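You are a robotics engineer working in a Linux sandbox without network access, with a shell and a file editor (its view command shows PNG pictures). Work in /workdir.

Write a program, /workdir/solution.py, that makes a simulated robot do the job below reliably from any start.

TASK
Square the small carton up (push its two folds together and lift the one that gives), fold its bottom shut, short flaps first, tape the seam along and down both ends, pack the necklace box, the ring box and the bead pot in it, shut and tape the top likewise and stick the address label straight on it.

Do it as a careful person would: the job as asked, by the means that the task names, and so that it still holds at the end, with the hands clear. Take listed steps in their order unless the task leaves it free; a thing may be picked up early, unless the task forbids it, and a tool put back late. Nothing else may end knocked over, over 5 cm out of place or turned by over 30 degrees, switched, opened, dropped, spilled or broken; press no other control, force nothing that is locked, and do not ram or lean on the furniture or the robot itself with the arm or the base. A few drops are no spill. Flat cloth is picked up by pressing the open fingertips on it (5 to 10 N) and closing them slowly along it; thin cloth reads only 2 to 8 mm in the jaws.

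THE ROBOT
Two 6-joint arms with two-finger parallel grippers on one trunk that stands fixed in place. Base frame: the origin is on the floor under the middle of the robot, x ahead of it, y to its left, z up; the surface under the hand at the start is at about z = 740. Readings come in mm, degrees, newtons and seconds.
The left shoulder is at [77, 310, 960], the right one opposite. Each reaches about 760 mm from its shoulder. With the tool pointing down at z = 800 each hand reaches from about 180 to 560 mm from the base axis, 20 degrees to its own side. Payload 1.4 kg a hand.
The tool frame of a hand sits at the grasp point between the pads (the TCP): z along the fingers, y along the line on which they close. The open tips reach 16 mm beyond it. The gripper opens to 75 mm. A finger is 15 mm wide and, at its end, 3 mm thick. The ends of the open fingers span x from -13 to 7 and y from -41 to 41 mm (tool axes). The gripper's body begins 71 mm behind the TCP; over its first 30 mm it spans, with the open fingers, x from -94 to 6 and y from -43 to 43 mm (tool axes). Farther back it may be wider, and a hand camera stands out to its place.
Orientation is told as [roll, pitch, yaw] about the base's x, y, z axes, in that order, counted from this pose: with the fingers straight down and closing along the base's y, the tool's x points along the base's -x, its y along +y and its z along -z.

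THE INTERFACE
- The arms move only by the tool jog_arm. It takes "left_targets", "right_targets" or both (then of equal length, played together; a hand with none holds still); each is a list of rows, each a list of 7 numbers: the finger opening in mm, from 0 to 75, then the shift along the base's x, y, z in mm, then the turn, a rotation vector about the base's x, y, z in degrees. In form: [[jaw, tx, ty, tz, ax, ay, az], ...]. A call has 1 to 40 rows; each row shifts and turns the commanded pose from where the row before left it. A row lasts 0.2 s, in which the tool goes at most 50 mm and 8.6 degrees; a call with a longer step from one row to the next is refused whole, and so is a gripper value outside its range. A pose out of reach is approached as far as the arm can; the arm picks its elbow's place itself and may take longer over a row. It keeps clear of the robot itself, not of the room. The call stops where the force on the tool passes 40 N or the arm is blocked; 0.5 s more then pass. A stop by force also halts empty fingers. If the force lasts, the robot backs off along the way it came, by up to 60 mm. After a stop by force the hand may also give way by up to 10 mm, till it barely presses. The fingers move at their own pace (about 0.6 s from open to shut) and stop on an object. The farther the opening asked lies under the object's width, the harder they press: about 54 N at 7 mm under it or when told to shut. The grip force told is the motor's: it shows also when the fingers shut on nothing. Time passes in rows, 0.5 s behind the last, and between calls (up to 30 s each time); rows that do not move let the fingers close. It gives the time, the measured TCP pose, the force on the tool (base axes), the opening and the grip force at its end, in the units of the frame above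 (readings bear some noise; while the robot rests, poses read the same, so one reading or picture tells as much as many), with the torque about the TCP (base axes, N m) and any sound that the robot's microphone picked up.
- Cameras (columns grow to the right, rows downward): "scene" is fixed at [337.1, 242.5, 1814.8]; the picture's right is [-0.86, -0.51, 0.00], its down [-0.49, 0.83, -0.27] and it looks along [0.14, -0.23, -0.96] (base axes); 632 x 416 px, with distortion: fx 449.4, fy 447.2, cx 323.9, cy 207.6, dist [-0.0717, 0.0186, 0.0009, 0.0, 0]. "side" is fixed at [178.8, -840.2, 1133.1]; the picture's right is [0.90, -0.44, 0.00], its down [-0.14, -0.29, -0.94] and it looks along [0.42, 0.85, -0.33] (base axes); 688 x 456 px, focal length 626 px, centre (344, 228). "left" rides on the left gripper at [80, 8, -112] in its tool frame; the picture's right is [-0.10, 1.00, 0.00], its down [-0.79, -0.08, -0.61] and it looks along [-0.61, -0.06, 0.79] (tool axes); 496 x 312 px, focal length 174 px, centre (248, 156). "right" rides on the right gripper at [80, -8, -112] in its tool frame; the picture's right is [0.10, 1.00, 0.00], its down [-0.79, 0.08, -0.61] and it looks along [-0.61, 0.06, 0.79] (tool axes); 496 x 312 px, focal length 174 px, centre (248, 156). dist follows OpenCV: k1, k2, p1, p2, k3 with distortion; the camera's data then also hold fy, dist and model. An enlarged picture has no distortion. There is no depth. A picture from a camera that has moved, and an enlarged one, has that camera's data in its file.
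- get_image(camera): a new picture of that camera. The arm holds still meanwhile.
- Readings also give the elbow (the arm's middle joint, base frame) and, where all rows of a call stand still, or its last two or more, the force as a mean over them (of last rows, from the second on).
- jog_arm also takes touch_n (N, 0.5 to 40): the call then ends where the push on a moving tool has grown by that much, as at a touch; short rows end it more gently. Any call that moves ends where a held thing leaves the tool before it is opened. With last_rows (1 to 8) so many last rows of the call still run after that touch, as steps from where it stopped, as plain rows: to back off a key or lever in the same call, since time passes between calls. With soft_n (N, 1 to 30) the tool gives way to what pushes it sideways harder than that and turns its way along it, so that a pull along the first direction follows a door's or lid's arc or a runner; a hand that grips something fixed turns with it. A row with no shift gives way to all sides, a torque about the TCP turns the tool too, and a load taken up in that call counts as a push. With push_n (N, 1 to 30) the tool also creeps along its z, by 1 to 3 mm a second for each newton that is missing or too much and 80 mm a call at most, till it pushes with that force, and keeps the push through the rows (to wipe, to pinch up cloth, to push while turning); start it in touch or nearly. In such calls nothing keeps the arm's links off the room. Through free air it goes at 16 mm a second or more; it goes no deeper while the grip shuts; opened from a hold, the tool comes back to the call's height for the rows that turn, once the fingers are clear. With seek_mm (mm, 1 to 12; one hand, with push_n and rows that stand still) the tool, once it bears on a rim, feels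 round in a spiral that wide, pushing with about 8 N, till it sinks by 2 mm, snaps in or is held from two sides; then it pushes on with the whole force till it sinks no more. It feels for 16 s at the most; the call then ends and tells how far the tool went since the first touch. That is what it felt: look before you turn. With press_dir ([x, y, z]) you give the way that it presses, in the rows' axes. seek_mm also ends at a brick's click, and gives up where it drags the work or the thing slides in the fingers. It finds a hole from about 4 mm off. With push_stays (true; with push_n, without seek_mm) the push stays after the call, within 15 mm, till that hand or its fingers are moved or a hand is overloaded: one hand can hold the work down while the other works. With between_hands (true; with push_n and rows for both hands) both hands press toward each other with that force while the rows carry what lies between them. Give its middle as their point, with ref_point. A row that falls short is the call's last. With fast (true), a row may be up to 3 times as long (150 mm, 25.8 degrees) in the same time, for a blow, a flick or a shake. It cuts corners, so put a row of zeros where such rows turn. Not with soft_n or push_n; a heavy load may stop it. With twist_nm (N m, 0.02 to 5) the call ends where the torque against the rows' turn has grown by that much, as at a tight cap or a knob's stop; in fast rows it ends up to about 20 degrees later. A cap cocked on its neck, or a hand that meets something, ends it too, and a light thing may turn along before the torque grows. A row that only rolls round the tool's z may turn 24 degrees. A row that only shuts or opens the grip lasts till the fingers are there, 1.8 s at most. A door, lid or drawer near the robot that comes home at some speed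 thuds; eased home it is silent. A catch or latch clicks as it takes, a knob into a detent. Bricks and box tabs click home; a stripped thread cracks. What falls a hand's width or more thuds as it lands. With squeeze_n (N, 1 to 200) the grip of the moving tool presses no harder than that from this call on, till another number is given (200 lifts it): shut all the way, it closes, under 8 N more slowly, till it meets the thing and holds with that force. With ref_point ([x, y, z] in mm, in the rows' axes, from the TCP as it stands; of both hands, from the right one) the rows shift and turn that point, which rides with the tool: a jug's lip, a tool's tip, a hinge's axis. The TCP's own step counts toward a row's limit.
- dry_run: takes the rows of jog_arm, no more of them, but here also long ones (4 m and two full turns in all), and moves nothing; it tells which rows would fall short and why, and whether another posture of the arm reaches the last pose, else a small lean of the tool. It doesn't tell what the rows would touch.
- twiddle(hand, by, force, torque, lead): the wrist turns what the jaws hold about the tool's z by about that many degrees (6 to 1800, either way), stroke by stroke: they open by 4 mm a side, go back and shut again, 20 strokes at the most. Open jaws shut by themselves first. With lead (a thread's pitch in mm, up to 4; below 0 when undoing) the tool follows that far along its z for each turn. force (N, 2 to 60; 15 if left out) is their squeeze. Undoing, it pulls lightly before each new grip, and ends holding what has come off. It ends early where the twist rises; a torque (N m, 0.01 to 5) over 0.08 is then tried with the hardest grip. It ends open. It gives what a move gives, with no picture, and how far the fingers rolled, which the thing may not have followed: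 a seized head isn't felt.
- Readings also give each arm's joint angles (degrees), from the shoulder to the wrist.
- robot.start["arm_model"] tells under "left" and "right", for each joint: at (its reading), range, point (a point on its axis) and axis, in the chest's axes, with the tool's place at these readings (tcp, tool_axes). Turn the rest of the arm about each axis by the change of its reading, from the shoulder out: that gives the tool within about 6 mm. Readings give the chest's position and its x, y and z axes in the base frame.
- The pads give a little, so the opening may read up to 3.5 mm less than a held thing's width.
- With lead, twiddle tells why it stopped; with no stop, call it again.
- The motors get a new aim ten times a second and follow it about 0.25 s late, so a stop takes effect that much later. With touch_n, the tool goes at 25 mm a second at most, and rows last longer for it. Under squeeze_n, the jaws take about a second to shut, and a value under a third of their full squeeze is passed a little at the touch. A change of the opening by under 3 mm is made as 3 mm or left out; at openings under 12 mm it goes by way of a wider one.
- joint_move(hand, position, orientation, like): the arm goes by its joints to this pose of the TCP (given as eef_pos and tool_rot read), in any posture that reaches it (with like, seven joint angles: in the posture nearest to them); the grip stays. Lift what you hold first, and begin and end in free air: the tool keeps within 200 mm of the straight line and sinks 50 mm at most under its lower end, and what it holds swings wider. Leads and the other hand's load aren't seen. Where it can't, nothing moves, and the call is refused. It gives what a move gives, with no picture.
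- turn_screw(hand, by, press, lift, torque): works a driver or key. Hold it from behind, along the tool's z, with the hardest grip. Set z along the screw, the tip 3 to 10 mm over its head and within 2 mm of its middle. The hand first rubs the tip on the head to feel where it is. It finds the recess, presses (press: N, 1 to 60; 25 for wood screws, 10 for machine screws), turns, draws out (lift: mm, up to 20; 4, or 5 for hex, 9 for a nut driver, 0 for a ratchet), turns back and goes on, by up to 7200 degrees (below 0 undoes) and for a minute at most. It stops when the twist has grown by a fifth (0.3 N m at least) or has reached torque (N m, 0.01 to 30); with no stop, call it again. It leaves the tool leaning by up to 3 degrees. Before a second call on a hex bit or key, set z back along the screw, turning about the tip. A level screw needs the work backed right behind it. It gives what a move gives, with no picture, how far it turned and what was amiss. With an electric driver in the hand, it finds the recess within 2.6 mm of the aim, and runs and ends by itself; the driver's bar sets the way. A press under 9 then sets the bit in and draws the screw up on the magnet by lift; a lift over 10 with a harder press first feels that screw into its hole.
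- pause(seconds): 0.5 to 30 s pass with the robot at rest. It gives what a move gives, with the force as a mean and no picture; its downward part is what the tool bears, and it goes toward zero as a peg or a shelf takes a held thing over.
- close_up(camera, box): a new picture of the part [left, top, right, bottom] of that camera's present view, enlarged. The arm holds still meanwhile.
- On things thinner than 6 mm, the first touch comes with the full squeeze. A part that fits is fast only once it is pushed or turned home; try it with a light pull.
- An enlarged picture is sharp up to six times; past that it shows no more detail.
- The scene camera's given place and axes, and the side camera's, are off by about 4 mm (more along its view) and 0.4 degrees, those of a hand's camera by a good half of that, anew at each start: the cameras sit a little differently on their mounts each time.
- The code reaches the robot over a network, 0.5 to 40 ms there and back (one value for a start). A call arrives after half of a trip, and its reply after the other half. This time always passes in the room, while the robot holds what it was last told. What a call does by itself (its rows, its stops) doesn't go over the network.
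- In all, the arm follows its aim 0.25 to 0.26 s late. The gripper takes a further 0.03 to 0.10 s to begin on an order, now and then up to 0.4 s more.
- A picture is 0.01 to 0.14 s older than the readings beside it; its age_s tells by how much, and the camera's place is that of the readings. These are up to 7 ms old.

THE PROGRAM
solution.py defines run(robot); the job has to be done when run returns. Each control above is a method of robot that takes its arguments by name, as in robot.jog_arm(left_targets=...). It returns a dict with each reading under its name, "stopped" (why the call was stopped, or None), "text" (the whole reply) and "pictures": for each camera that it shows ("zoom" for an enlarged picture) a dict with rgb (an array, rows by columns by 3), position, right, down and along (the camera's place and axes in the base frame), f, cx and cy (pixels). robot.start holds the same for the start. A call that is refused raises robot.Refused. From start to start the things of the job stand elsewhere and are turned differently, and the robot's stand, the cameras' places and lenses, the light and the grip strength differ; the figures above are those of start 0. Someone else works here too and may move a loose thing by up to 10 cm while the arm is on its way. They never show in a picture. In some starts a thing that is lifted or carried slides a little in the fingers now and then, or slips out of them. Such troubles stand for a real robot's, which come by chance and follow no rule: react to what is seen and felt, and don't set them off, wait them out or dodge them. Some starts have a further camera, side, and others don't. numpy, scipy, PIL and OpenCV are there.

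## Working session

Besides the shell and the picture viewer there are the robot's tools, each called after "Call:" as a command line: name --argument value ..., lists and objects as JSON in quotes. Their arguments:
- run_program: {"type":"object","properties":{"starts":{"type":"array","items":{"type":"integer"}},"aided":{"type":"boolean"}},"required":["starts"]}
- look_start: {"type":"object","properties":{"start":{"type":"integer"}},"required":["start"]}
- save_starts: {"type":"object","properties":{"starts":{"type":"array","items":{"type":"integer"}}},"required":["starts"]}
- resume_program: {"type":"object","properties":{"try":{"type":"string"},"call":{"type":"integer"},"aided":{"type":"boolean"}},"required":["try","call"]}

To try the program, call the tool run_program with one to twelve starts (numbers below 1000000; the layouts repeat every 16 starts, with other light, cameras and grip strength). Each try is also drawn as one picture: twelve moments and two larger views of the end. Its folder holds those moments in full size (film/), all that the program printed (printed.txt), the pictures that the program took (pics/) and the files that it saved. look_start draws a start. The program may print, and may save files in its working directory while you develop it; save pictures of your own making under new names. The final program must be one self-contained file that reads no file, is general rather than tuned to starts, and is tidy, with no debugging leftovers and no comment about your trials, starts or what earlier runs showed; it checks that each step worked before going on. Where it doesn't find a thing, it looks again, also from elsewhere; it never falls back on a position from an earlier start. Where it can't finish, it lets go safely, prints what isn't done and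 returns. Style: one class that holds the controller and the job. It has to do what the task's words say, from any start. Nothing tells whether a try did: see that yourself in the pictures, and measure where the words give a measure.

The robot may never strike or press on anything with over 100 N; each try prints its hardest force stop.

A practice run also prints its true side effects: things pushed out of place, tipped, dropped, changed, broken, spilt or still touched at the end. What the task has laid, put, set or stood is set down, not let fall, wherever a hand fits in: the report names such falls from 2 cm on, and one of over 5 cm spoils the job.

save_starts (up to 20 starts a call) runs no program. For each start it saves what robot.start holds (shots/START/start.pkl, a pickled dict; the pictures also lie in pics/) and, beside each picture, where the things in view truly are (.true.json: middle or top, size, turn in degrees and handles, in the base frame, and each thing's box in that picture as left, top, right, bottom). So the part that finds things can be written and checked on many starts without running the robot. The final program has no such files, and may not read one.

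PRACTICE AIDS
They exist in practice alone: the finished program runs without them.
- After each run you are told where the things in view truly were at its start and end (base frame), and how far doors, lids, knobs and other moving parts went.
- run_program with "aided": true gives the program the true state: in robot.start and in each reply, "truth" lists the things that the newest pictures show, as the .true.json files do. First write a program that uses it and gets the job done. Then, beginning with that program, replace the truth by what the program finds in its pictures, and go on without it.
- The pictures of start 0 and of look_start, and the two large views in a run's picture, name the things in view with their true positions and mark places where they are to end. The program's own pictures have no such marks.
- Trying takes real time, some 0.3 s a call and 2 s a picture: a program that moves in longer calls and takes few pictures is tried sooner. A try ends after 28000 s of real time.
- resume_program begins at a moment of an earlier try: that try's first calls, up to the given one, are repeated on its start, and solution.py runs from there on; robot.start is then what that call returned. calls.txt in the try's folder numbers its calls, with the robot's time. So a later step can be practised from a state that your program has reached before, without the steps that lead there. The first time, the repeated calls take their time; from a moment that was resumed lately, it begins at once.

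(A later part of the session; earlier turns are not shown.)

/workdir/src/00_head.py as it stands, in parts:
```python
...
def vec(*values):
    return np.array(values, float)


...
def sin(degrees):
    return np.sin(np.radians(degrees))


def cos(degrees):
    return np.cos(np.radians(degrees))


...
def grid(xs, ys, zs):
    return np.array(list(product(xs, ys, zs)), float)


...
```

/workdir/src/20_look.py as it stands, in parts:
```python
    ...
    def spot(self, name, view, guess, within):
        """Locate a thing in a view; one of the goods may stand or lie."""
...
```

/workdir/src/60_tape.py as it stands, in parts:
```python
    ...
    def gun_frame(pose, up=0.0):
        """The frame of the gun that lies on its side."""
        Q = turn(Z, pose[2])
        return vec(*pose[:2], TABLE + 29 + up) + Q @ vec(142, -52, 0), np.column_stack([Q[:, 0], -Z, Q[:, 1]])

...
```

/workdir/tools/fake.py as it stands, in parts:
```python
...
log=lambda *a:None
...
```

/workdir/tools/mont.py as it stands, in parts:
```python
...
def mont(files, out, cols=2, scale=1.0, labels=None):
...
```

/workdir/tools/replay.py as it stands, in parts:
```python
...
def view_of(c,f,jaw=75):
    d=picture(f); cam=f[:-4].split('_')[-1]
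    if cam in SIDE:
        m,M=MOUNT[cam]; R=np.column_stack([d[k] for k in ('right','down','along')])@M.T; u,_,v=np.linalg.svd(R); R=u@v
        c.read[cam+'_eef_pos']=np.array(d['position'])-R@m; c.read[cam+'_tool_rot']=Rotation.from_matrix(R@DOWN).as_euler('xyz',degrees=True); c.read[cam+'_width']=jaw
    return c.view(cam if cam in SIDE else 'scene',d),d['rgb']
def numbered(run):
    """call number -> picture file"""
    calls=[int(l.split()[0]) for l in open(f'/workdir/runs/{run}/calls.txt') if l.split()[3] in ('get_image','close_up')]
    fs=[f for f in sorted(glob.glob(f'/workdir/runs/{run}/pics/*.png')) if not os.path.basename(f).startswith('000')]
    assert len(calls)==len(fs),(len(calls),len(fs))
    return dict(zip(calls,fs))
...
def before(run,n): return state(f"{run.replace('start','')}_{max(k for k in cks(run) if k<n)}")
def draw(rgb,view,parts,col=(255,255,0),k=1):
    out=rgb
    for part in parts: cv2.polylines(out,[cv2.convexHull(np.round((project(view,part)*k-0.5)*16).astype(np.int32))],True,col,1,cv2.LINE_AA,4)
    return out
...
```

```bash
cd /workdir && cat src/40_square.py src/55_pack.py
```

```text
    # ---------------------------------------------------------------- squaring the carton up

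    @staticmethod
    def flat_points(pose):
        return placed([grid(np.linspace(-102, 242, 13), np.linspace(-122, 122, 9), (8,))], *pose)[0]

    @staticmethod
    def folds(pose, swings, slope=35.5):
        """The ways of squaring up: fingertips at the near fold, one at the far fold, and that fold between two of them.

        The tips slope so that, with one corner on the table, another one meets the fold between its two walls."""
        seam, Q = level(pose[2]), turn(Z, pose[2] + 90)
        R = Q @ turn(Z, -swings[1]) @ turn(X, slope) @ DOWN @ turn(Z, -58)
        heel, upper = vec(7, -40.5, 16), vec(7, 37.5, 16)
        near, aside = vec(*pose[:2], TABLE) - seam * 112 - Q[:, 0] * 16, Q[:, 0] * (Q[:, 0] @ R @ (NIB - upper) - 20)

        def stop(along=0.0, down=0.0, up=0.0, lean=35, back=0.0):
            tool = Q @ turn(Z, swings[0]) @ turn(X, -lean) @ DOWN
            return touch(near + Z * (up + 3.5) - seam * back, tool, 0, seam * along - Z * down, vec(0, -3, 16))

        def edge(force=0.0, down=0.0, up=0.0, back=0.0):
            span = aside + seam * np.sqrt(341 ** 2 - up ** 2) + Z * (up + R[2] @ (NIB - heel))
            return touch(near + span + seam * back, R, 75, -unit(span) * force - Z * down, NIB)

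        def notch(angle, along=0.0, down=0.0, off=NONE):
            span = aside + seam * (204 + 140 * cos(angle) + 12 * max(0, -cos(angle) / sin(angle)))
            way = touch(near + span + off + Z * (7 + 140 * sin(angle) - R[2] @ (upper - NIB)), R, 75, -unit(span) * along, NIB)
            return way._replace(force=way.force - Z * down, torque=way.torque + touch(NONE, R, 75, -Z * down, upper).torque)

        return stop, edge, notch

    def swings(self, pose, need):
        """How far each hand has to swing round its fold to square a carton up there; None if one of them can't."""
        def ease(hand, swing):
            stop, edge, notch = self.folds(pose, (swing, swing))
            ways = {"left": [stop(), stop(up=60), *(stop(lean=48, up=up, back=0.65 * up) for up in (0, 25, 50))],
                    "right": [edge(back=24), edge(up=50, back=24), notch(65), notch(135)]}
            return self.ease(hand, ways[hand], FIXED)

        found = [next((swing for swing in options if ease(hand, swing) > need), None)
                 for hand, options in (("left", (0, 10, 20)), ("right", range(16, 49, 8)))]
        return None if None in found else found

    def work_place(self):
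        """Poses through which the flat carton can slide to a place where both hands can square it up."""
        start = self.poses["flat carton"]
        goals = sorted(grid(range(430, 501, 10), range(-210, -69, 10), range(-92, -67, 4)),
                       key=lambda goal: norm((goal - (456, -140, -84)) * vec(1, 0.6, 2)))
        first = self.gap(self.flat_points(start), FIXED)
        for need, goal in [(3.5, start)] * bool((np.abs(start - (460, -140, -81)) <= (35, 70, 13)).all()) + list(product((8, 6, 4), goals)):
            if self.gap(self.flat_points(goal), FIXED) < 2 * need or not self.swings(goal, need):
                continue
            for detour in sorted(grid((-50, 0, 50), (-50, 0, 50), (0,)), key=norm):
                path = [start + (goal - start) * s + detour * sin(180 * s) for s in np.linspace(0, 1, 13)]
                if all(self.gap(self.flat_points(pose), FIXED) > min(first - 1, 8) for pose in path):
                    return path
        raise Trouble("there is no room to square the carton up")

    def drag(self, path, pull):
        """Slide the flat carton through some poses, with the fingertips of both hands pressed on it."""
        half = path[len(path) // 2]
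        towards = turn(Z, -half[2]) @ unit(vec(60, 300, 0) - vec(*half[:2], 0) - 70 * level(half[2]))
        lines, tools = {}, {}
        for hand, side in SIDE.items():
            spot = vec(70, 0, 0) + side * 100 * towards
            lines[hand] = [placed([spot + Z * np.interp(spot[0], (-100, 40), (6, 11))], *pose)[0] for pose in path]
            facing = unit(vec(60, 300 * side, 0) - lines[hand][0] * vec(1, 1, 0))
            tools[hand] = self.reaching(hand, [*lines[hand], lines[hand][0] + Z * 60, lines[hand][-1] + Z * 60], grasp_axes(facing, -8))

        def ways(k, up=0.0, press=0.0, pull=0.0):
            return [touch(line[k] + Z * up, tools[hand], 0, unit(line[max(k, 1)] - line[max(k, 1) - 1] + Z * 1e-3) * pull - Z * press)
                    for hand, line in lines.items()]

        self.approach(*ways(0, 60))
        self.move(*ways(0, 12), speed=100)
        self.move(*ways(0, 0, 6), speed=30, rest=1)
        self.move(*zip(*[ways(k, 0, 6, pull) for k in range(len(path))]), speed=70, rest=1)
        self.move(*zip(ways(-1, 0, 4), ways(-1, 4), ways(-1, 60)), speed=100)
        self.know("flat carton", path[-1])

    def make_room(self):
        """Put the goods out of the way and slide the flat carton to the place of work."""
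        for attempt in range(6):
            path = self.work_place()
            goal = path[-1]
            zone = [self.flat_points(pose) for pose in path[::2]] + placed([grid((-190, -150, -110), range(-80, 81, 20), (8,))], *goal)
            self.clear_away(np.vstack([*zone, WORK]))
            self.park("left")
            self.measure_flat()
            if norm(self.poses["flat carton"] - path[0]) > 8:
                continue
            if norm(goal - path[0]) < 4:
                return
            strokes = int(abs(goal[2] - path[0][2]) / 45) + 1
            self.drag(path[:int(np.ceil(12 / strokes)) + 1], 2.4 + 0.4 * attempt)
            self.park("left", "right")
            self.measure_flat(); log('dragged', path[0], goal, self.poses["flat carton"])
        raise Trouble("the flat carton can't be slid into place")

    def square_up(self):
        """Push the carton's two folds together, harder and harder, and lift the one that gives."""
        self.make_room()
        pose = self.poses["flat carton"]
        stop, edge, notch = self.folds(pose, self.swings(pose, 6) or self.swings(pose, 2))

        def span():
            return norm(self.tip("left") - self.tip("right", NIB))

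        self.approach(stop(up=60), edge(up=50, back=24))
        self.move(stop(up=8), edge(up=8, back=24), speed=100, rest=1)
        self.move(stop(0, 6), edge(0, 2.5, back=24), speed=25)
        self.move([stop(3, 6), stop(7, 6), stop(7, 6)], [edge(7, 2), edge(10), edge(10, up=25)], speed=35, rest=1)
        flat = span(); log('flat', flat)
        if abs(flat - 337) > 10:
            raise Trouble("the folds weren't caught")
        self.know("carton", (*pose[:2] - 2 * level(pose[2])[:2], pose[2], 90, 9, 0, 0, 0, 0, 0))
        for force in (23, 28, 33):
            self.move(stop(0.8 * force, 6), edge(force, up=28), speed=60, rest=2)
            self.move([stop(11, 6), stop(7, 6)], [edge(15, up=52), notch(45, 8, 1)], speed=80, rest=1); log('span', force, span())
            if flat - span() > 9:
                break
        if not 9 < flat - span() < 45:
            raise Trouble("the fold didn't give")
        self.bend_over(stop, notch, level(pose[2]))

    def reopen(self):
        """Square up a carton that has sunk back part of the way."""
        x, y, yaw, _, skewed = self.poses["carton"][:5]
        seam = level(yaw)
        pose = vec(x, y, yaw) - (72 * sin(skewed) + 4) * seam
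        stop, _, notch = self.folds(pose, self.swings(pose, 2) or (0, 24))
        self.approach(stop(up=60), notch(90 - skewed, off=Z * 4 + seam * 45))
        self.move([stop(up=8), stop(0, 6)], [notch(90 - skewed, off=seam * gap) for gap in (30, 15)], speed=60, rest=1)
        self.move([stop(3, 6), stop(7, 6)], [notch(90 - skewed, 3), notch(max(90 - skewed, 45), 8, 1)], speed=50, rest=1)
        self.expect(x=pose[0], y=pose[1], skewed=9)
        self.bend_over(stop, notch, seam)

    def bend_over(self, stop, notch, seam):
        """Bend the walls so far past upright that they spring back to about square."""
        self.move([stop(4, 6, lean=lean) for lean in (38, 44, 48)], [notch(*step) for step in ((65, 5, 3), (88, 3.5, 5), (105, 2, 7))], speed=45)
        self.go("left", [stop(lean=48), stop(lean=48, up=160, back=104)])
        self.go("right", [notch(120, 0.5, 7), notch(135, 0, 7)], speed=80, rest=2)
        self.go("right", [notch(120, 0, 2), notch(105, 0, 1), notch(90), notch(78, off=Z * 4), notch(78, off=Z * 60 + seam * 25)], speed=70)


    def pack(self, name):
        """Set one of the goods on the carton's floor with the right hand; the left one brings it within reach."""
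        stow = GOODS[name]

        def grip(pose):
            return self.grips("right", name, pose, stow.depth, (stow.tilt,), (stow.offset,))[0]

        def plan(pose):
            room, way = grip(pose)
            if room < 1:
                raise Trouble(f"the {name} is out of reach")
            return way, way.p + way.R @ TIP - vec(*pose[:2], TABLE)

        def spots(pose):
            return [goal for goal in self.shared_spots(name, pose)[:90] if grip(goal)[0] > 8]

        if grip(self.poses[name])[0] < 4:
            if len(spots(self.poses[name])) < 8:
                self.clear_away(HANDOVER, but=name)
            self.shift(name, spots)
        self.park("left")
        height = self.pick("right", name, plan)[2]
        middle, seam, across = self.frame()
        along = stow.along - stow.side * stow.offset

        def way(up, aside, lean, jaw=0.0):
            point = middle + seam * along + across * aside + Z * (8 + height + up)
            return touch(point, grasp_axes(stow.side * seam, stow.tilt, stow.side * lean), jaw)

        path = ((192, 8, 16), (140, 8, 10), (90, 0.3 * stow.across, 2), (38, 0.4 * stow.across, 0),
                *((up, stow.across, stow.lean) for up in (33, 8)))
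        self.travel("right", way(*path[0]), upright=True)
        self.confirm()
        self.go("right", way(*path[1]), speed=70)
        for _ in range(3):
            self.go("right", [way(*step) for step in path[2:]], speed=70, rest=1)
            self.go("right", way(0, *path[-1][1:])._replace(force=-Z), speed=30, rest=1)
            miss = self.tip("right") - self.way["right"].p - self.way["right"].R @ TIP; log('down', along, miss @ np.column_stack([seam, across, Z]))
            if miss[2] < 9:
                break
            self.go("right", [way(*step) for step in path[:1:-1]], speed=70)
            along -= 6 * np.sign(miss @ seam)           # the hand sits on a flap's edge, and its fingers swing to that side
        else:
            raise Trouble(f"the {name} doesn't get down to the carton's floor")
        jaw = self.width("right") + 10
        self.let_go("right", jaw)
        self.go("right", [way(*step, jaw) for step in path[::-1]], speed=90)
        if not self.packed_in(name):
            raise Trouble(f"the {name} isn't seen in the carton")

    def packed_in(self, name):
        """Look into the carton for one of the goods, and note it if it is there."""
        x, y, yaw = self.poses["carton"][:3]
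        kind, stow = KINDS[name], GOODS[name]
        view = self.look_at("right", vec(x, y, TABLE + 40), 300, heights=(82, 88))
        floor, mouth = placed([grid((-100, 100), (-70, 70), (z,)) for z in (8, 175)], x, y, yaw)

        def shape(pose, name=name):
            return [part + Z * 8 for part in KINDS[name].shape(pose)]

        others = [grown(part, 3) for other, pose in self.packed.items() for part in shape(pose, other)]
        known = view.free & (silhouette(view, [mouth]) > 0) & (silhouette(view, others) == 0)
        sight = view, kind.colour(view) * (1 - card_colour(view)), known
        place = placed([vec(stow.along, stow.across, 0)], x, y, yaw)[0][:2]
        guesses = [search(sight, shape, (*place, yaw, tilt), yaw + np.arange(-45, 46 + tilt, 15), [floor]) for tilt in (0, 90)]
        pose, _, misfit = min((fit([sight], shape, guess, (12, 12, 6)) for guess in guesses), key=lambda found: found[2])
        log('inside', name, (pose[:3] - (x, y, yaw)) @ turn(Z, yaw), pose[3], misfit)
        if misfit < 0.5:
            self.packed[name] = pose
        return misfit < 0.5

    def recover(self, name):
        """Find a thing that has slipped out of the hand: in the open carton, or else on the table."""
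        if not (name in GOODS and self.seams and self.poses["carton"][-1] and self.packed_in(name)):
            self.park("right")
            self.hunt(name)
```

```bash
cd /workdir && cat src/90_dev.py dev/go.py dev/r.py dev/x.py tools/replay.py tools/fake.py dev/q8b.py; cat mk.sh lg.sh
```

```text
# ======================================================================== development only
import os, pickle, json, warnings, time, traceback
warnings.simplefilter('ignore')
np.set_printoptions(precision=1, suppress=True, linewidth=200)
_log = open('log.txt', 'w')
def log(*a): print(*[round(float(x), 2) if isinstance(x, (float, np.floating)) else x for x in a], file=_log, flush=True)
class _P(pickle.Pickler):
    def persistent_id(self, o):
        if isinstance(o, type) and globals().get(o.__name__) is o and o.__module__ == Packer.__module__: return o.__name__
class _U(pickle.Unpickler):
    def persistent_load(self, n): return globals()[n]
VERBOSE = [False]; STOP = [None]; TRACE = [None]
class Halt(Exception): pass
class Dev(Packer):
    def __init__(self, robot):
        self.n = 0; self.truth = {}; self.cams = dict(robot.start.get('pictures') or {}); self.offset = None; self.misfit = 0
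        if 'scene' not in self.cams: robot.start['pictures'] = {'scene': None}
        super().__init__(robot); self.note(robot.start)
    def note(self, r):
        for t in r.get('truth') or []: self.truth[t['name']] = dict(t, n=self.n)
    def call(self, name, **kw):
        self.n += 1; r = super().call(name, **kw); self.note(r)
        if name == 'get_image': self.cams[kw['camera']] = r['pictures'][kw['camera']]
        if name == 'jog_arm':
            for l in r['text'].split('\n'):
                if l and not l.startswith(('time_s', 'left_', 'right_', 'chest', 'truth', 'stops so far')) and 'joints allow' not in l: log(f'   !#{self.n}', l[:230])
        return r
    def move(self, left=None, right=None, **kw):
        for h, ws in (('left', left), ('right', right)):
            for w in ([] if ws is None else [ws] if isinstance(ws, Way) else ws):
                q = self.joints(h, w); sl = leeway(h, q)
                if sl < 0.5: log(f'   IK#{self.n+1}', h, w.p, q, round(sl, 1))
        try: return super().move(left, right, **kw)
        finally:
            if VERBOSE[0]: self.show(hands=[h for h, w in (('left', left), ('right', right)) if w is not None])
            names = [f.name for f in traceback.extract_stack()]
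            if TRACE[0] in names and not {'travel', *TRACE[1:]} & set(names): self.trace(f'#{self.n}')
    def show(self, tag='', hands=SIDE):
        for h in hands:
            p, R = self.pose(h); w = self.way[h]
            log(f"#{self.n} {tag} {h[0]} tip={self.tip(h)} err={p+R@TIP-w.p-w.R@TIP} dr={np.linalg.norm(turn_vector(R@w.R.T)):.1f} F={-np.array(self.read[h+'_ft_force'])} want={w.force} w={self.read[h+'_width']} q={joints_for(h,*self.reading(h)).round()}")
    def pic(self, cam): return self.call('get_image', camera=cam)['pictures'][cam]
    def peek(self, cam, P, size):
        if cam not in self.cams: self.pic(cam)
        c = self.cams[cam]; d = P - c['position']; z = d @ c['along']; u = c['cx'] + c['f'] * (d @ c['right']) / z; v = c['cy'] + c['f'] * (d @ c['down']) / z
        k = c['f'] * size / 2 / z; H, W = c['rgb'].shape[:2]
        return self.call('close_up', camera=cam, box=[int(max(0, u - k * W / H)), int(max(0, v - k)), int(min(W, u + k * W / H)), int(min(H, v + k))])['pictures']['zoom']
    def ang(self):
        T = self.truth; g = lambda n: T.get('small carton ' + n, {}).get('now'); r = lambda e: ' '.join(str(None if g(x + e) is None else round(g(x + e))) for x in ('left', 'right', 'front', 'back'))
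        return f"wall {g('left wall')} bot {r(' bottom flap')} top {r(' top flap')}"
    def save(self, name, **kw):
        _P(open(f'/workdir/ck/{name}.pkl', 'wb')).dump(({k: v for k, v in self.__dict__.items() if k not in ('robot', 'last')}, kw))
    def restore(self, name):
        d, kw = _U(open(f'/workdir/ck/{name}.pkl', 'rb')).load(); self.__dict__.update(d); return kw
    def true_frame(self):
        T = {k[13:]: np.array(t['centre']) for k, t in self.truth.items() if k.startswith('small carton') and 'centre' in t and t['n'] == self.n}
        P = {k[13:]: np.array(t['pivot']) for k, t in self.truth.items() if k.endswith('flap') and t['n'] == self.n}
        M = {'': (0, 0, -71.7), 'back wall': (0, 0, 71.7), 'left wall': (-101.7, 0, 0), 'right wall': (101.7, 0, 0)}
        a = [M[k] for k in M if k in T]; b = [T[k] for k in M if k in T]
        for k, p in P.items():
            s, e, _ = k.split(); m = M['' if s == 'front' else s + ' wall']; a.append((m[0], (47 if s in ('left', 'right') else 50.5) * (1 if e == 'top' else -1), m[2])); b.append(p)
        assert len(a) > 3
        a, b = np.array(a, float), np.array(b, float); R = Rotation.align_vectors(b - b.mean(0), a - a.mean(0))[0].as_matrix()
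        return b.mean(0) - R @ a.mean(0), R[:, 0], R[:, 1]
    def measure_flat(self):
        super().measure_flat(); t = self.truth.get('small carton'); p = self.poses['flat carton']
        if t and self.offset is None: self.offset = (vec(*t['centre'][:2], 0), p - vec(*t['centre'][:2], nearest(t['yaw'], p[2], 180)))
    def true(self, name):
        t = self.truth[name]; o, d = self.offset
        return o + turn(Z, d[2]) @ (vec(*t['centre']) - o) + vec(*d[:2], 0), t.get('yaw', 0) + d[2]
    def overview(self, *a):
        v = super().overview(*a); self.last = v; return v
    def look(self, cam):
        v = super().look(cam); self.last = v; return v
    def trace(self, tag, *a):
        self.peek('side' if 'side' in self.cams else 'scene', self.things.get('carton', self.things.get('flat carton'))[0].p + Z * 20, 400)
        log(tag, self.ang(), *[self.tip(h) for h in SIDE], [(round(norm(self.asked[h][0]-self.reading(h)[0])), round(norm(vec(*self.read[h+'_ft_force'])))) for h in SIDE], *[np.array(x) for x in a])
    def trace_label(self, tag, *a):
        if 'address label' not in self.truth: return
        t = self.truth['address label']; p, yaw = self.true('address label'); o, ex, f = self.frame()
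        if t['n'] == self.n: log(f'#{self.n}', tag, (p - self.rim()) @ np.column_stack([ex, f, Z]), nearest(yaw + 90 - self.poses['carton'][2], 0, 180), t['tilt'], t['foot_top_z'], *a)
    def note_tape(self, tag, r):
        F = -vec(*self.read['right_ft_force']) - 4.7 * Z; _, ex, f = self.frame()
        log(f'      t#{self.n}', tag, r, 'F', vec(F @ ex, F @ f, F[2]))
    def measure(self):
        try: super().measure()
        finally:
            try:
                p, ex, up = self.true_frame(); o, d = self.offset; T = turn(Z, d[2]); t = vec(*(o + T @ (p - o) + vec(*d[:2], 0))[:2], nearest(heading(T @ ex), -60, 180))
            except Exception: t = ''
            log(f'   m#{self.n} {self.misfit:.2f}', self.poses.get('carton', vec()).round().astype(int), t, self.ang())
            v = self.last; pickle.dump((tuple(v._replace(red=v.red.astype(np.float16), yellow=v.yellow.astype(np.float16), light=v.light.astype(np.float16))), dict(self.poses), dict(self.truth), self.top), open(f'v{self.n:03d}.pkl', 'wb'))
    def next_step(self):
        s = super().next_step(); self.save(f'{os.path.basename(os.getcwd())[:3]}_{start_no()}_{self.n}')
        log(f"STEP #{self.n} {self.read['time_s']:.0f}s", s and s[0])
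        if s and STOP[0] and STOP[0] in s[0]: raise Halt()
        return s
    def attempt(self, action):
        def logged():
            try: action()
            except (Trouble, self.robot.Refused) as e:
                log(f'TROUBLE #{self.n}', e, [f'{f.name}:{f.lineno}' for f in traceback.extract_tb(e.__traceback__)][1:])
                if STOP[0] == 'trouble': raise Halt()
                raise
        return super().attempt(logged)
def start_no(): return os.getcwd().split('start')[-1]
def run(robot):
    c = Dev(robot); t = time.process_time()
    try: main(c, start_no())
    except Halt: pass
    except Exception as e: log(*[f'{f.name}:{f.lineno}' for f in traceback.extract_tb(e.__traceback__)], repr(e)[:300]); print('FAILED', repr(e)[:150])
    log('END cpu', time.process_time() - t)
def main(c,n):
    c.work()
def main(c,n):
    c.restore(CK[n]); c.__dict__.setdefault("creased",set()); c.adrift=set(ADRIFT); c.work()
ADRIFT=[]
def main(c,n):
    r=dict(c.read); c.restore('137_89_43'); c.read.update(r); c.take_over('right',55)
    c.show('at'); log(c.skew['right'], c.read['right_ft_force'])
    P=c.tip('right')
    c.pic('right'); c.peek('right',P,150); c.peek('scene',P,250)
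    if 'side' in c.cams: c.peek('side',P,200)
    log(c.truth.get('red tape gun'))
    for jaw in (45,35,28,20,0):
        try: r=c.call('jog_arm',right_targets=[[jaw,0,0,0,0,0,0]]*2); log(jaw,r['right_width'],r['right_ft_force'],r['right_eef_pos'],r['right_grip_force'])
        finally: c.peek('right',P,150)
exec(open('/workdir/tools/fake.py').read().split('class Fake(')[0])
import glob, os
class _U(pickle.Unpickler):
    def persistent_load(self, n): return globals()[n]
_S=pickle.load(open('/workdir/shots/0/start.pkl','rb'))
def _mount(h):
    c=Packer(FakeRobot(0)); p,R=c.reading(h); pic=_S['pictures'][h]
    return R.T@(np.array(pic['position'])-p), R.T@np.column_stack([pic[k] for k in ('right','down','along')])
MOUNT={h:_mount(h) for h in SIDE}
def picture(f):
    d=json.load(open(f[:-4]+'.json')); d['rgb']=cv2.imread(f)[...,::-1]; return d
def state(ck):
    c=Packer(FakeRobot(0)); d,kw=_U(open(f'/workdir/ck/{ck}.pkl','rb')).load(); c.__dict__.update(d); return c
def view_of(c,f,jaw=75):
    d=picture(f); cam=f[:-4].split('_')[-1]
    if cam in SIDE:
        m,M=MOUNT[cam]; R=np.column_stack([d[k] for k in ('right','down','along')])@M.T; u,_,v=np.linalg.svd(R); R=u@v
        c.read[cam+'_eef_pos']=np.array(d['position'])-R@m; c.read[cam+'_tool_rot']=Rotation.from_matrix(R@DOWN).as_euler('xyz',degrees=True); c.read[cam+'_width']=jaw
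    return c.view(cam if cam in SIDE else 'scene',d),d['rgb']
def numbered(run):
    """call number -> picture file"""
    calls=[int(l.split()[0]) for l in open(f'/workdir/runs/{run}/calls.txt') if l.split()[3] in ('get_image','close_up')]
    fs=[f for f in sorted(glob.glob(f'/workdir/runs/{run}/pics/*.png')) if not os.path.basename(f).startswith('000')]
    assert len(calls)==len(fs),(len(calls),len(fs))
    return dict(zip(calls,fs))
def cks(run): return sorted(int(f.split('_')[-1][:-4]) for f in glob.glob(f"/workdir/ck/{run.replace('start','')}_*.pkl"))
def before(run,n): return state(f"{run.replace('start','')}_{max(k for k in cks(run) if k<n)}")
def draw(rgb,view,parts,col=(255,255,0),k=1):
    out=rgb
    for part in parts: cv2.polylines(out,[cv2.convexHull(np.round((project(view,part)*k-0.5)*16).astype(np.int32))],True,col,1,cv2.LINE_AA,4)
    return out
def show(sight):
    v,m,kn=sight; return (np.dstack([m*kn,m*kn,m*kn+0.4*~kn])*255).clip(0,255).astype(np.uint8)
import sys; sys.path.insert(0,'/workdir/tools')
from mont import mont
exec(open('/workdir/tools/env.py').read())
import traceback, pickle, json, time
log=lambda *a:None
class FakeRobot:
    class Refused(Exception): pass
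    def __init__(s,n):
        s.start=pickle.load(open(f'/workdir/shots/{n}/start.pkl','rb')); s.r={k:v for k,v in s.start.items() if k!='pictures'}; s.n=0; s.rows=0
    def jog_arm(s,left_targets=None,right_targets=None,**kw):
        s.n+=1
        for h,rows in (('left',left_targets),('right',right_targets)):
            if rows is None: continue
            assert 1<=len(rows)<=40
            p=np.array(s.r[h+'_eef_pos'],float); R=Rotation.from_euler('xyz',s.r[h+'_tool_rot'],degrees=True).as_matrix()
            for r in rows:
                assert norm(vec(*r[1:4]))<=50 and norm(vec(*r[4:]))<=8.6 and 0<=r[0]<=75,r
                p=p+r[1:4]; R=turn(r[4:])@R
            s.r[h+'_eef_pos']=p; s.r[h+'_tool_rot']=Rotation.from_matrix(R).as_euler('xyz',degrees=True); s.r[h+'_width']=max(rows[-1][0],getattr(s,'thick',0))
        s.rows+=len(left_targets or right_targets)
        return dict(s.r,text='',stopped=None)
class Fake(Packer):
    def __init__(s,n):
        super().__init__(FakeRobot(n)); d=json.load(open(f'/workdir/shots/{n}/pics/000_scene.true.json')); s.T={t['name']:t for t in (d if isinstance(d,list) else d['things'])}
        for cam in ('side','left','right'):
            try: d=json.load(open(f'/workdir/shots/{n}/pics/000_{cam}.true.json'))
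            except Exception: continue
            for t in (d if isinstance(d,list) else d['things']): s.T.setdefault(t['name'],t)
        s.top=np.array([[250,-800],[1000,-800],[1000,560],[250,560]],np.float32)
        P=lambda k:(*s.T[k]['centre'][:2],s.T[k]['yaw'])
        for k,name in (('red tape gun','tape gun'),('small carton','flat carton'),*[(g,g) for g in GOODS]):
            if k in s.T: s.know(name,(*P(k),*[0]*(name in GOODS)))
            elif name=='tape gun': s.know(name,(520,-520,5))
            elif name=='flat carton': s.know(name,{8:(475,-180,-90),11:(419,-271,-63)}.get(n%16,(450,-150,-90)))
            else: pass
        x,y,yaw=P('address label'); s.label=(x,y,yaw); s.know('feeder',(*(vec(x,y,0)-38*level(yaw-90))[:2],yaw)); s.gun_home=s.poses.get('tape gun'); s.least=99
    def trace(s,*a): pass
    def anchor(s,h): s.adrift.discard(h)
    def reading(s,h): return s.command(h,s.way[h]._replace(force=NONE,torque=NONE)) if h in s.way else super().reading(h)
    trace_label=note_tape=confirm=trace
    def survey(s):
        s.find_label(); s.surveyed=True; sweep=grid(np.linspace(-106,106,9),np.linspace(-75,150,8),(50,)); s.rolling=max(ROLLING,key=lambda place:min(s.gap(placed([sweep],*place)[0],FIXED),45))
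    def measure(s):
        if 'flat carton' in s.poses: s.know('flat carton',None)
    def packed_in(s,name): s.packed[name]=NONE; return True
    def find_label(s): s.know("label",(*s.label[:2],s.label[2]+90)); return vec(*s.label[:2],815),s.label[2]+90
    def label_stuck(s): return True
    def sight(s,*a): pass
    def next_step(s):
        r=super().next_step()
        if r: s.robot.thick=22 if 'tape' in r[0] and 'slide' not in r[0] else 0 if 'pack' in r[0] or 'square' in r[0] else 2; s.steps=getattr(s,'steps',[])+[r[0]]
        return r
    def look(s,c): return View(*[0]*8)
    def overview(s,*a): return View(*[0]*8)
    def locate(s,name,views,guess,*a,**k): return vec(*guess),0.05
    def measure_flat(s): pass
    def tip(s,h,at=TIP):
        p=super().tip(h,at)
        if at is NIB:
            l=s.tip('left'); return l+unit(p-l)*(337 if p[2]<800 else 320)
        return p
    def pick(s,hand,name,plan):
        s.robot.thick=size_of(name,s.poses[name])[1]-1; r=super().pick(hand,name,plan); s.robot.thick=0; return r
    def move(s,left=None,right=None,**kw):
        for h,ws in (('left',left),('right',right)):
            for w in ([] if ws is None else [ws] if isinstance(ws,Way) else ws):
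                q=s.joints(h,w); sl=leeway(h,q); s.least=min(s.least,sl)
                fn=[f.name for f in traceback.extract_stack()]
                if 'travel' in fn: continue
                name=[n for n in fn if n not in ('move','go','settle','dab','run','let_go')][-1]+('T' if s.seams else '')+h[0]
                d=s.__dict__.setdefault('stat',{}).setdefault(name,[99,99,'',0,0,0]); c1,c0=s.command(h,w),s.command(h,w._replace(force=NONE,torque=NONE)); d[4]=max(d[4],round(norm(turn_vector(c1[1]@c0[1].T)))); d[5]=np.maximum(d[5],np.abs(joints_for(h,*c1)-joints_for(h,*c0)).round()); d[3]=max(d[3],round(norm(s.command(h,w)[0]-s.command(h,w._replace(force=NONE,torque=NONE))[0])))
                d[0]=min(d[0],round(sl))
                pts=s.hand_points(h,*w[:3]); skip={'lift_gun':['tape gun'],'lay_gun':['tape gun'],'take_label':['label','feeder']}.get(name[:-1].rstrip('T'),[])
                for t in s.things:
                    if t in FIXED and t not in skip or t in GOODS and name[:4] not in ('pick','set_'):
                        g=s.gap(pts,[t])
                        if g<d[1]: d[1]=round(g); d[2]=t
        return super().move(left,right,**kw)
class _U(pickle.Unpickler):
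    def persistent_load(self, n): return globals()[n]
def restored(name,n=2):
    c=Fake(n); d,kw=_U(open(f'/workdir/ck/{name}.pkl','rb')).load(); c.__dict__.update(d); c.robot.r=dict(c.read); return c

fit=lambda s,sh,g,sp:(vec(*g),0,0)
sample=lambda v,i,p:np.tile(vec(0,0,1,1,1,0,0),(len(p),1))
exec(open('/workdir/tools/fake.py').read())
import sys
for n in map(int,sys.argv[1:]):
    t=time.time(); c=Fake(n); g=c.poses['tape gun']; 
    c.know('tape gun',{5:(444,-408,5),1:(548,-613,5),14:(449,-613,5)}.get(n,g)); c.gun_home=None
    print('== layout',n,c.poses['tape gun']); c.work(); print(c.steps[-3:],len(c.steps),c.robot.n,round(c.least,1),round(time.time()-t)); print({k:v for k,v in c.stat.items() if v[0]<6 or v[1]<15})
#!/bin/bash
cd /workdir; cat src/[0-8]*.py src/90_dev.py "$@" > solution.py; mkdir -p /tmp/mk; cd /tmp/mk; python3 -c "import runpy; runpy.run_path('/workdir/solution.py')" && (python3 -m pyflakes /workdir/solution.py 2>/dev/null | grep -i undefined; echo built)
#!/bin/bash
# lg.sh run [exclude-regex]
cd /workdir; for r in runs/$1_start*; do echo "== $r"; grep -v 't#' $r/log.txt | grep -vE "^confirm [0-9]{1,2}$|heard: rip$|${2:-^zzz}" | awk '/IK#/{if(!(($1) in s)){s[$1]=1;print};next}{print}' | cut -c1-190; done
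```

```bash
cd /workdir && ls runs/138_start86 runs/138_start86/pics runs/139_start82/pics runs/140_start89/pics; ls runs | tail -20; cat tools/mont.py tools/env.py; cat dev/w1.py
```

```text
runs/138_start86:
calls.txt
film
film.png
g.pkl
log.txt
pics
printed.txt
solution.py

runs/138_start86/pics:
258_zoom.json
258_zoom.png
259_zoom.json
259_zoom.png
260_zoom.json
260_zoom.png
262_right.json
262_right.png
263_zoom.json
263_zoom.png
265_right.json
265_right.png
266_zoom.json
266_zoom.png
268_right.json
268_right.png
269_zoom.json
269_zoom.png

runs/139_start82/pics:
223_zoom.json
223_zoom.png
224_zoom.json
224_zoom.png
225_zoom.json
225_zoom.png
227_right.json
227_right.png
228_zoom.json
228_zoom.png
230_right.json
230_right.png
231_zoom.json
231_zoom.png

runs/140_start89/pics:
064_right.json
064_right.png
065_zoom.json
065_zoom.png
066_zoom.json
066_zoom.png
067_zoom.json
067_zoom.png
070_zoom.json
070_zoom.png
072_zoom.json
072_zoom.png
074_zoom.json
074_zoom.png
076_zoom.json
076_zoom.png
078_zoom.json
078_zoom.png
132_start79
133_start69
134_start69
135_start78
136_start78
137_start79
137_start80
137_start81
137_start82
137_start83
137_start84
137_start85
137_start86
137_start87
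137_start88
137_start89
137_start90
138_start86
139_start82
140_start89
import sys, cv2, numpy as np
def mont(files, out, cols=2, scale=1.0, labels=None):
    ims=[cv2.imread(f) if isinstance(f,str) else f for f in files]
    ims=[cv2.resize(i,None,fx=scale,fy=scale,interpolation=cv2.INTER_CUBIC if scale>1 else cv2.INTER_AREA) for i in ims]
    h=max(i.shape[0] for i in ims); w=max(i.shape[1] for i in ims)
    rows=(len(ims)+cols-1)//cols
    M=np.zeros((rows*h,cols*w,3),np.uint8)
    for k,i in enumerate(ims):
        r,c=divmod(k,cols); M[r*h:r*h+i.shape[0],c*w:c*w+i.shape[1]]=i
        lab=labels[k] if labels else ('/'.join(files[k].split('/')[-3:]) if isinstance(files[k],str) else str(k))
        cv2.putText(M,lab,(c*w+3,r*h+12),0,0.4,(0,255,255),1)
    cv2.imwrite(out,M)
if __name__=='__main__':
    mont(sys.argv[4:],sys.argv[1],int(sys.argv[2]),float(sys.argv[3]))
import glob
src=''.join(open(f).read() for f in sorted(glob.glob('/workdir/src/[0-8]*.py')))
exec(src)
np.set_printoptions(precision=1, suppress=True, linewidth=170)
exec(open('/workdir/tools/replay.py').read())
ims=[]
for run,ns in (('137_start79',(60,64,68)),('137_start84',(397,399))):
    P=numbered(run)
    for n in ns:
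        if n not in P: print([k for k in P if abs(k-n)<8]); continue
        c=before(run,n); v,rgb=view_of(c,P[n]); name='bead pot'
        pose,mis=c.spot(name,v,c.poses[name],130); print(run,n,c.poses[name],pose,mis)
        ims+=[draw(rgb.copy(),v,KINDS[name].shape(pose))[...,::-1],show(c.sight(v,name,('flat carton',)))[...,::-1],(np.dstack([v.red*3+.5,v.yellow*3+.5,v.light*.5+.5])*255).clip(0,255).astype(np.uint8)[...,::-1]]
mont(ims,'/workdir/view/a.png',3,1.0)
```

```bash
cd /workdir && python3 tools/mont.py view/a.png 3 1.0 runs/138_start86/pics/{258_zoom,262_right,263_zoom,265_right,266_zoom,269_zoom}.png runs/139_start82/pics/{223_zoom,227_right,228_zoom}.png
```

```text
(no output)
```

View /workdir/view/a.png

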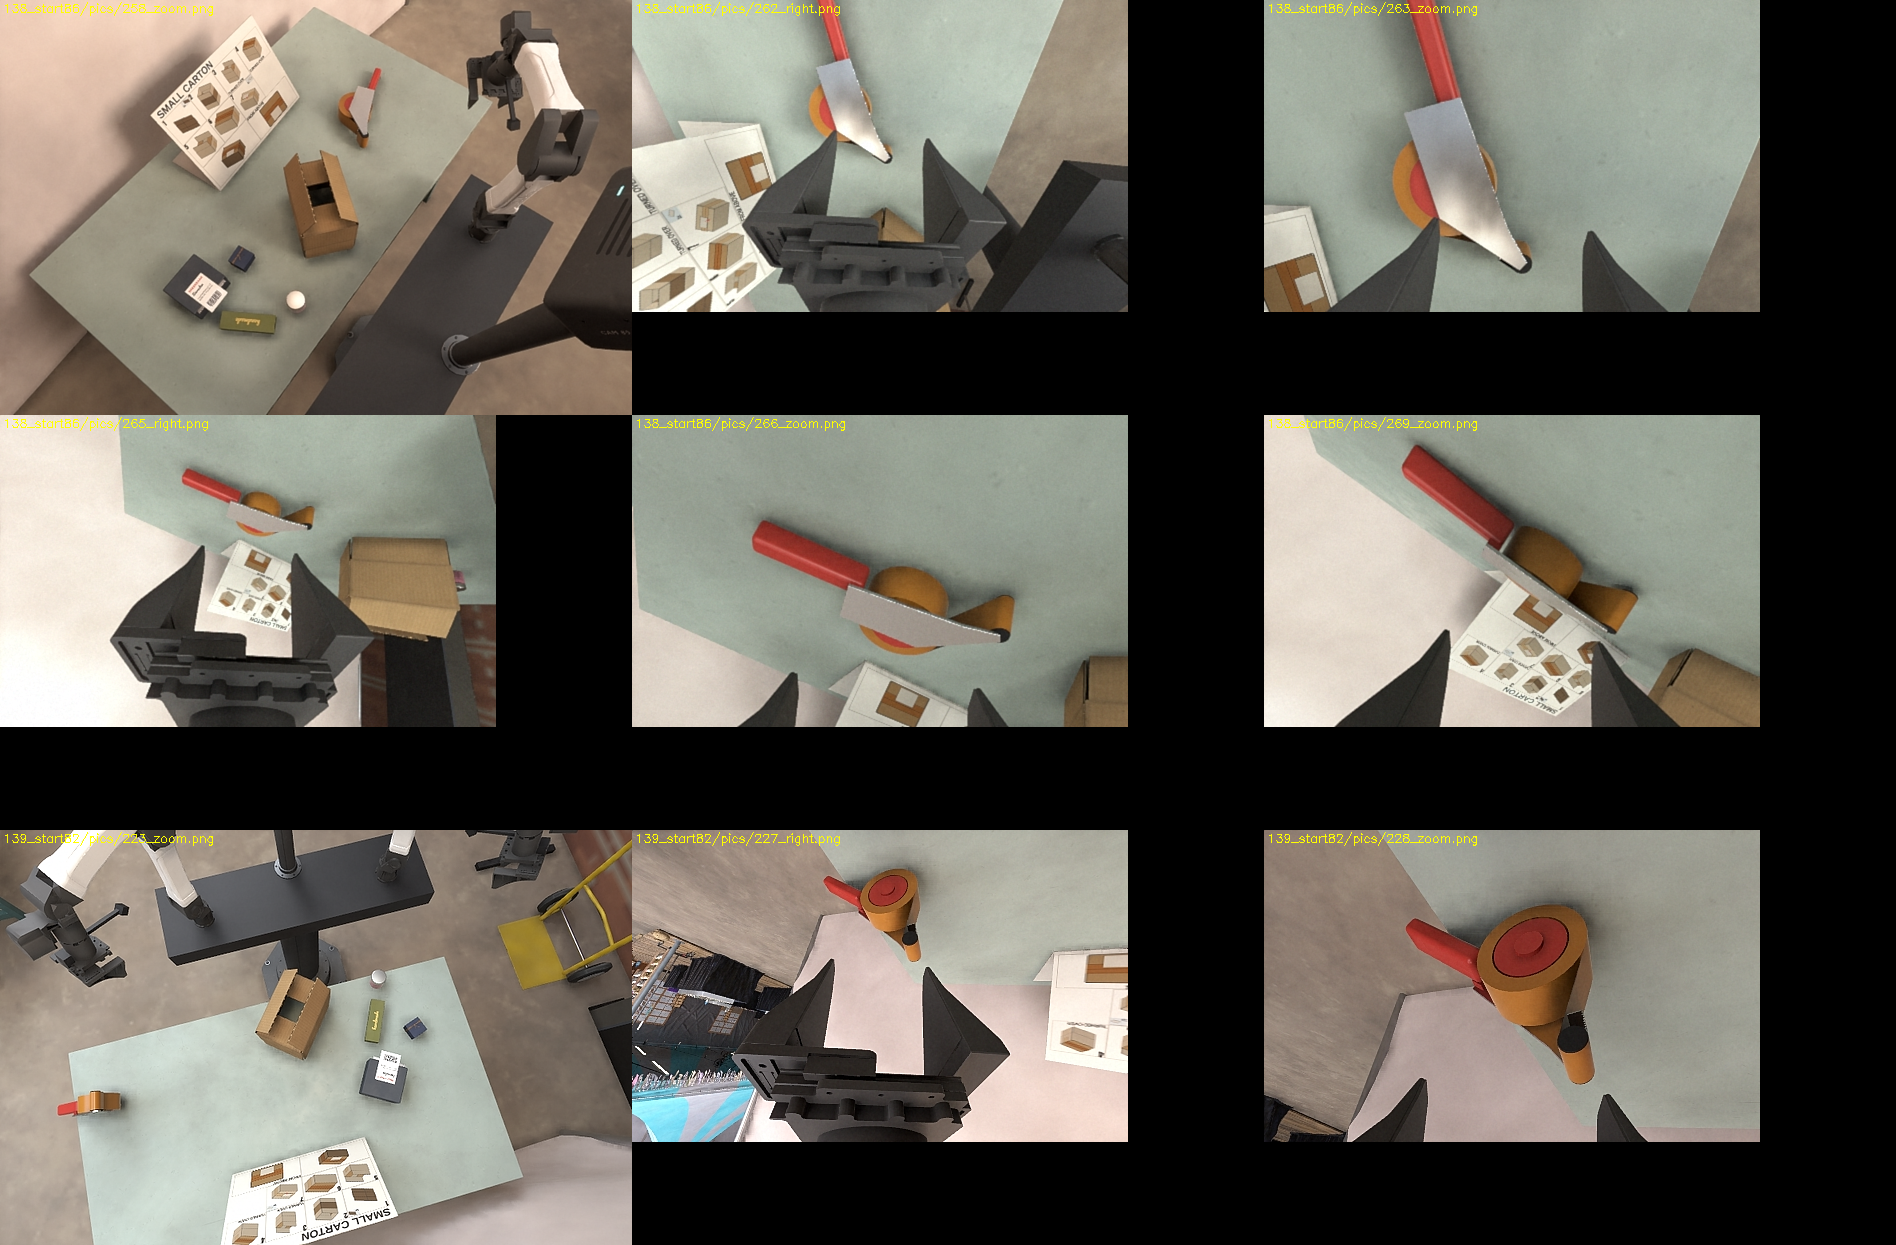

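```bash
cd /workdir && cat > dev/g1.py <<'EOF'
exec(open('/workdir/tools/replay.py').read())
def cyl(x,z,r,ys): return np.array([vec(x+r*cos(a),y,z+r*sin(a)) for a in range(0,360,15) for y in ys])
PARTS=[cyl(-103.5,57.3,53,(-27,24)),cyl(-103.5,57.3,37.7,(-27.5,)),grid((-293,-164),(-15,15),(19,41)),cyl(0,0,13,(-25,25)),
  np.array([(x,y,z) for x,z in ((-185,19),(-185,70),(-60,70),(8,5),(0,-10),(-100,19)) for y in (26,29)])]
ims=[]
for run in ('137_start81','137_start85','137_start87'):
    P=numbered(run); L=open(f'/workdir/runs/{run}/log.txt').read().split('\n')
    st=[int(l.split()[1][1:]) for l in L if l.startswith('STEP') and ('tape the' in l and 'slide' not in l or 'gun' in l)]
    for s in st[:2]:
        ns=[n for n in P if n>s and 'right' in P[n]][:2]
        for n in ns[:1 if run!='137_start81' else 2]:
            c=before(run,n); v,rgb=view_of(c,P[n]); pose,mis=c.spot('tape gun',v,c.poses['tape gun'],130); print(run,n,pose,mis)
            o,G=c.gun_frame(pose); k=2
            big=cv2.resize(rgb,None,fx=k,fy=k,interpolation=cv2.INTER_CUBIC)
            ims.append(draw(big,v,[o+p@G.T for p in PARTS],k=k)[...,::-1])
mont(ims[:6],'/workdir/view/a.png',2,0.9)
EOF
python3 dev/g1.py
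```

```text
137_start81 46 [ 570.4 -613.6    5.8] 0.098764695
137_start81 49 [ 574.7 -612.8    5.7] 0.111197956
137_start81 207 [ 541.7 -593.6   26.2] 0.038429473
137_start81 211 [ 540.8 -594.5   26.3] 0.022146128
137_start85 45 [ 442.6 -406.4    5.2] 0.050101917
137_start85 163 [ 443.9 -558.8   24.9] 0.02685293
137_start87 45 [ 497.8 -455.4    6. ] 0.053607225
137_start87 185 [ 503.3 -556.1   30.4] 0.03527771
```

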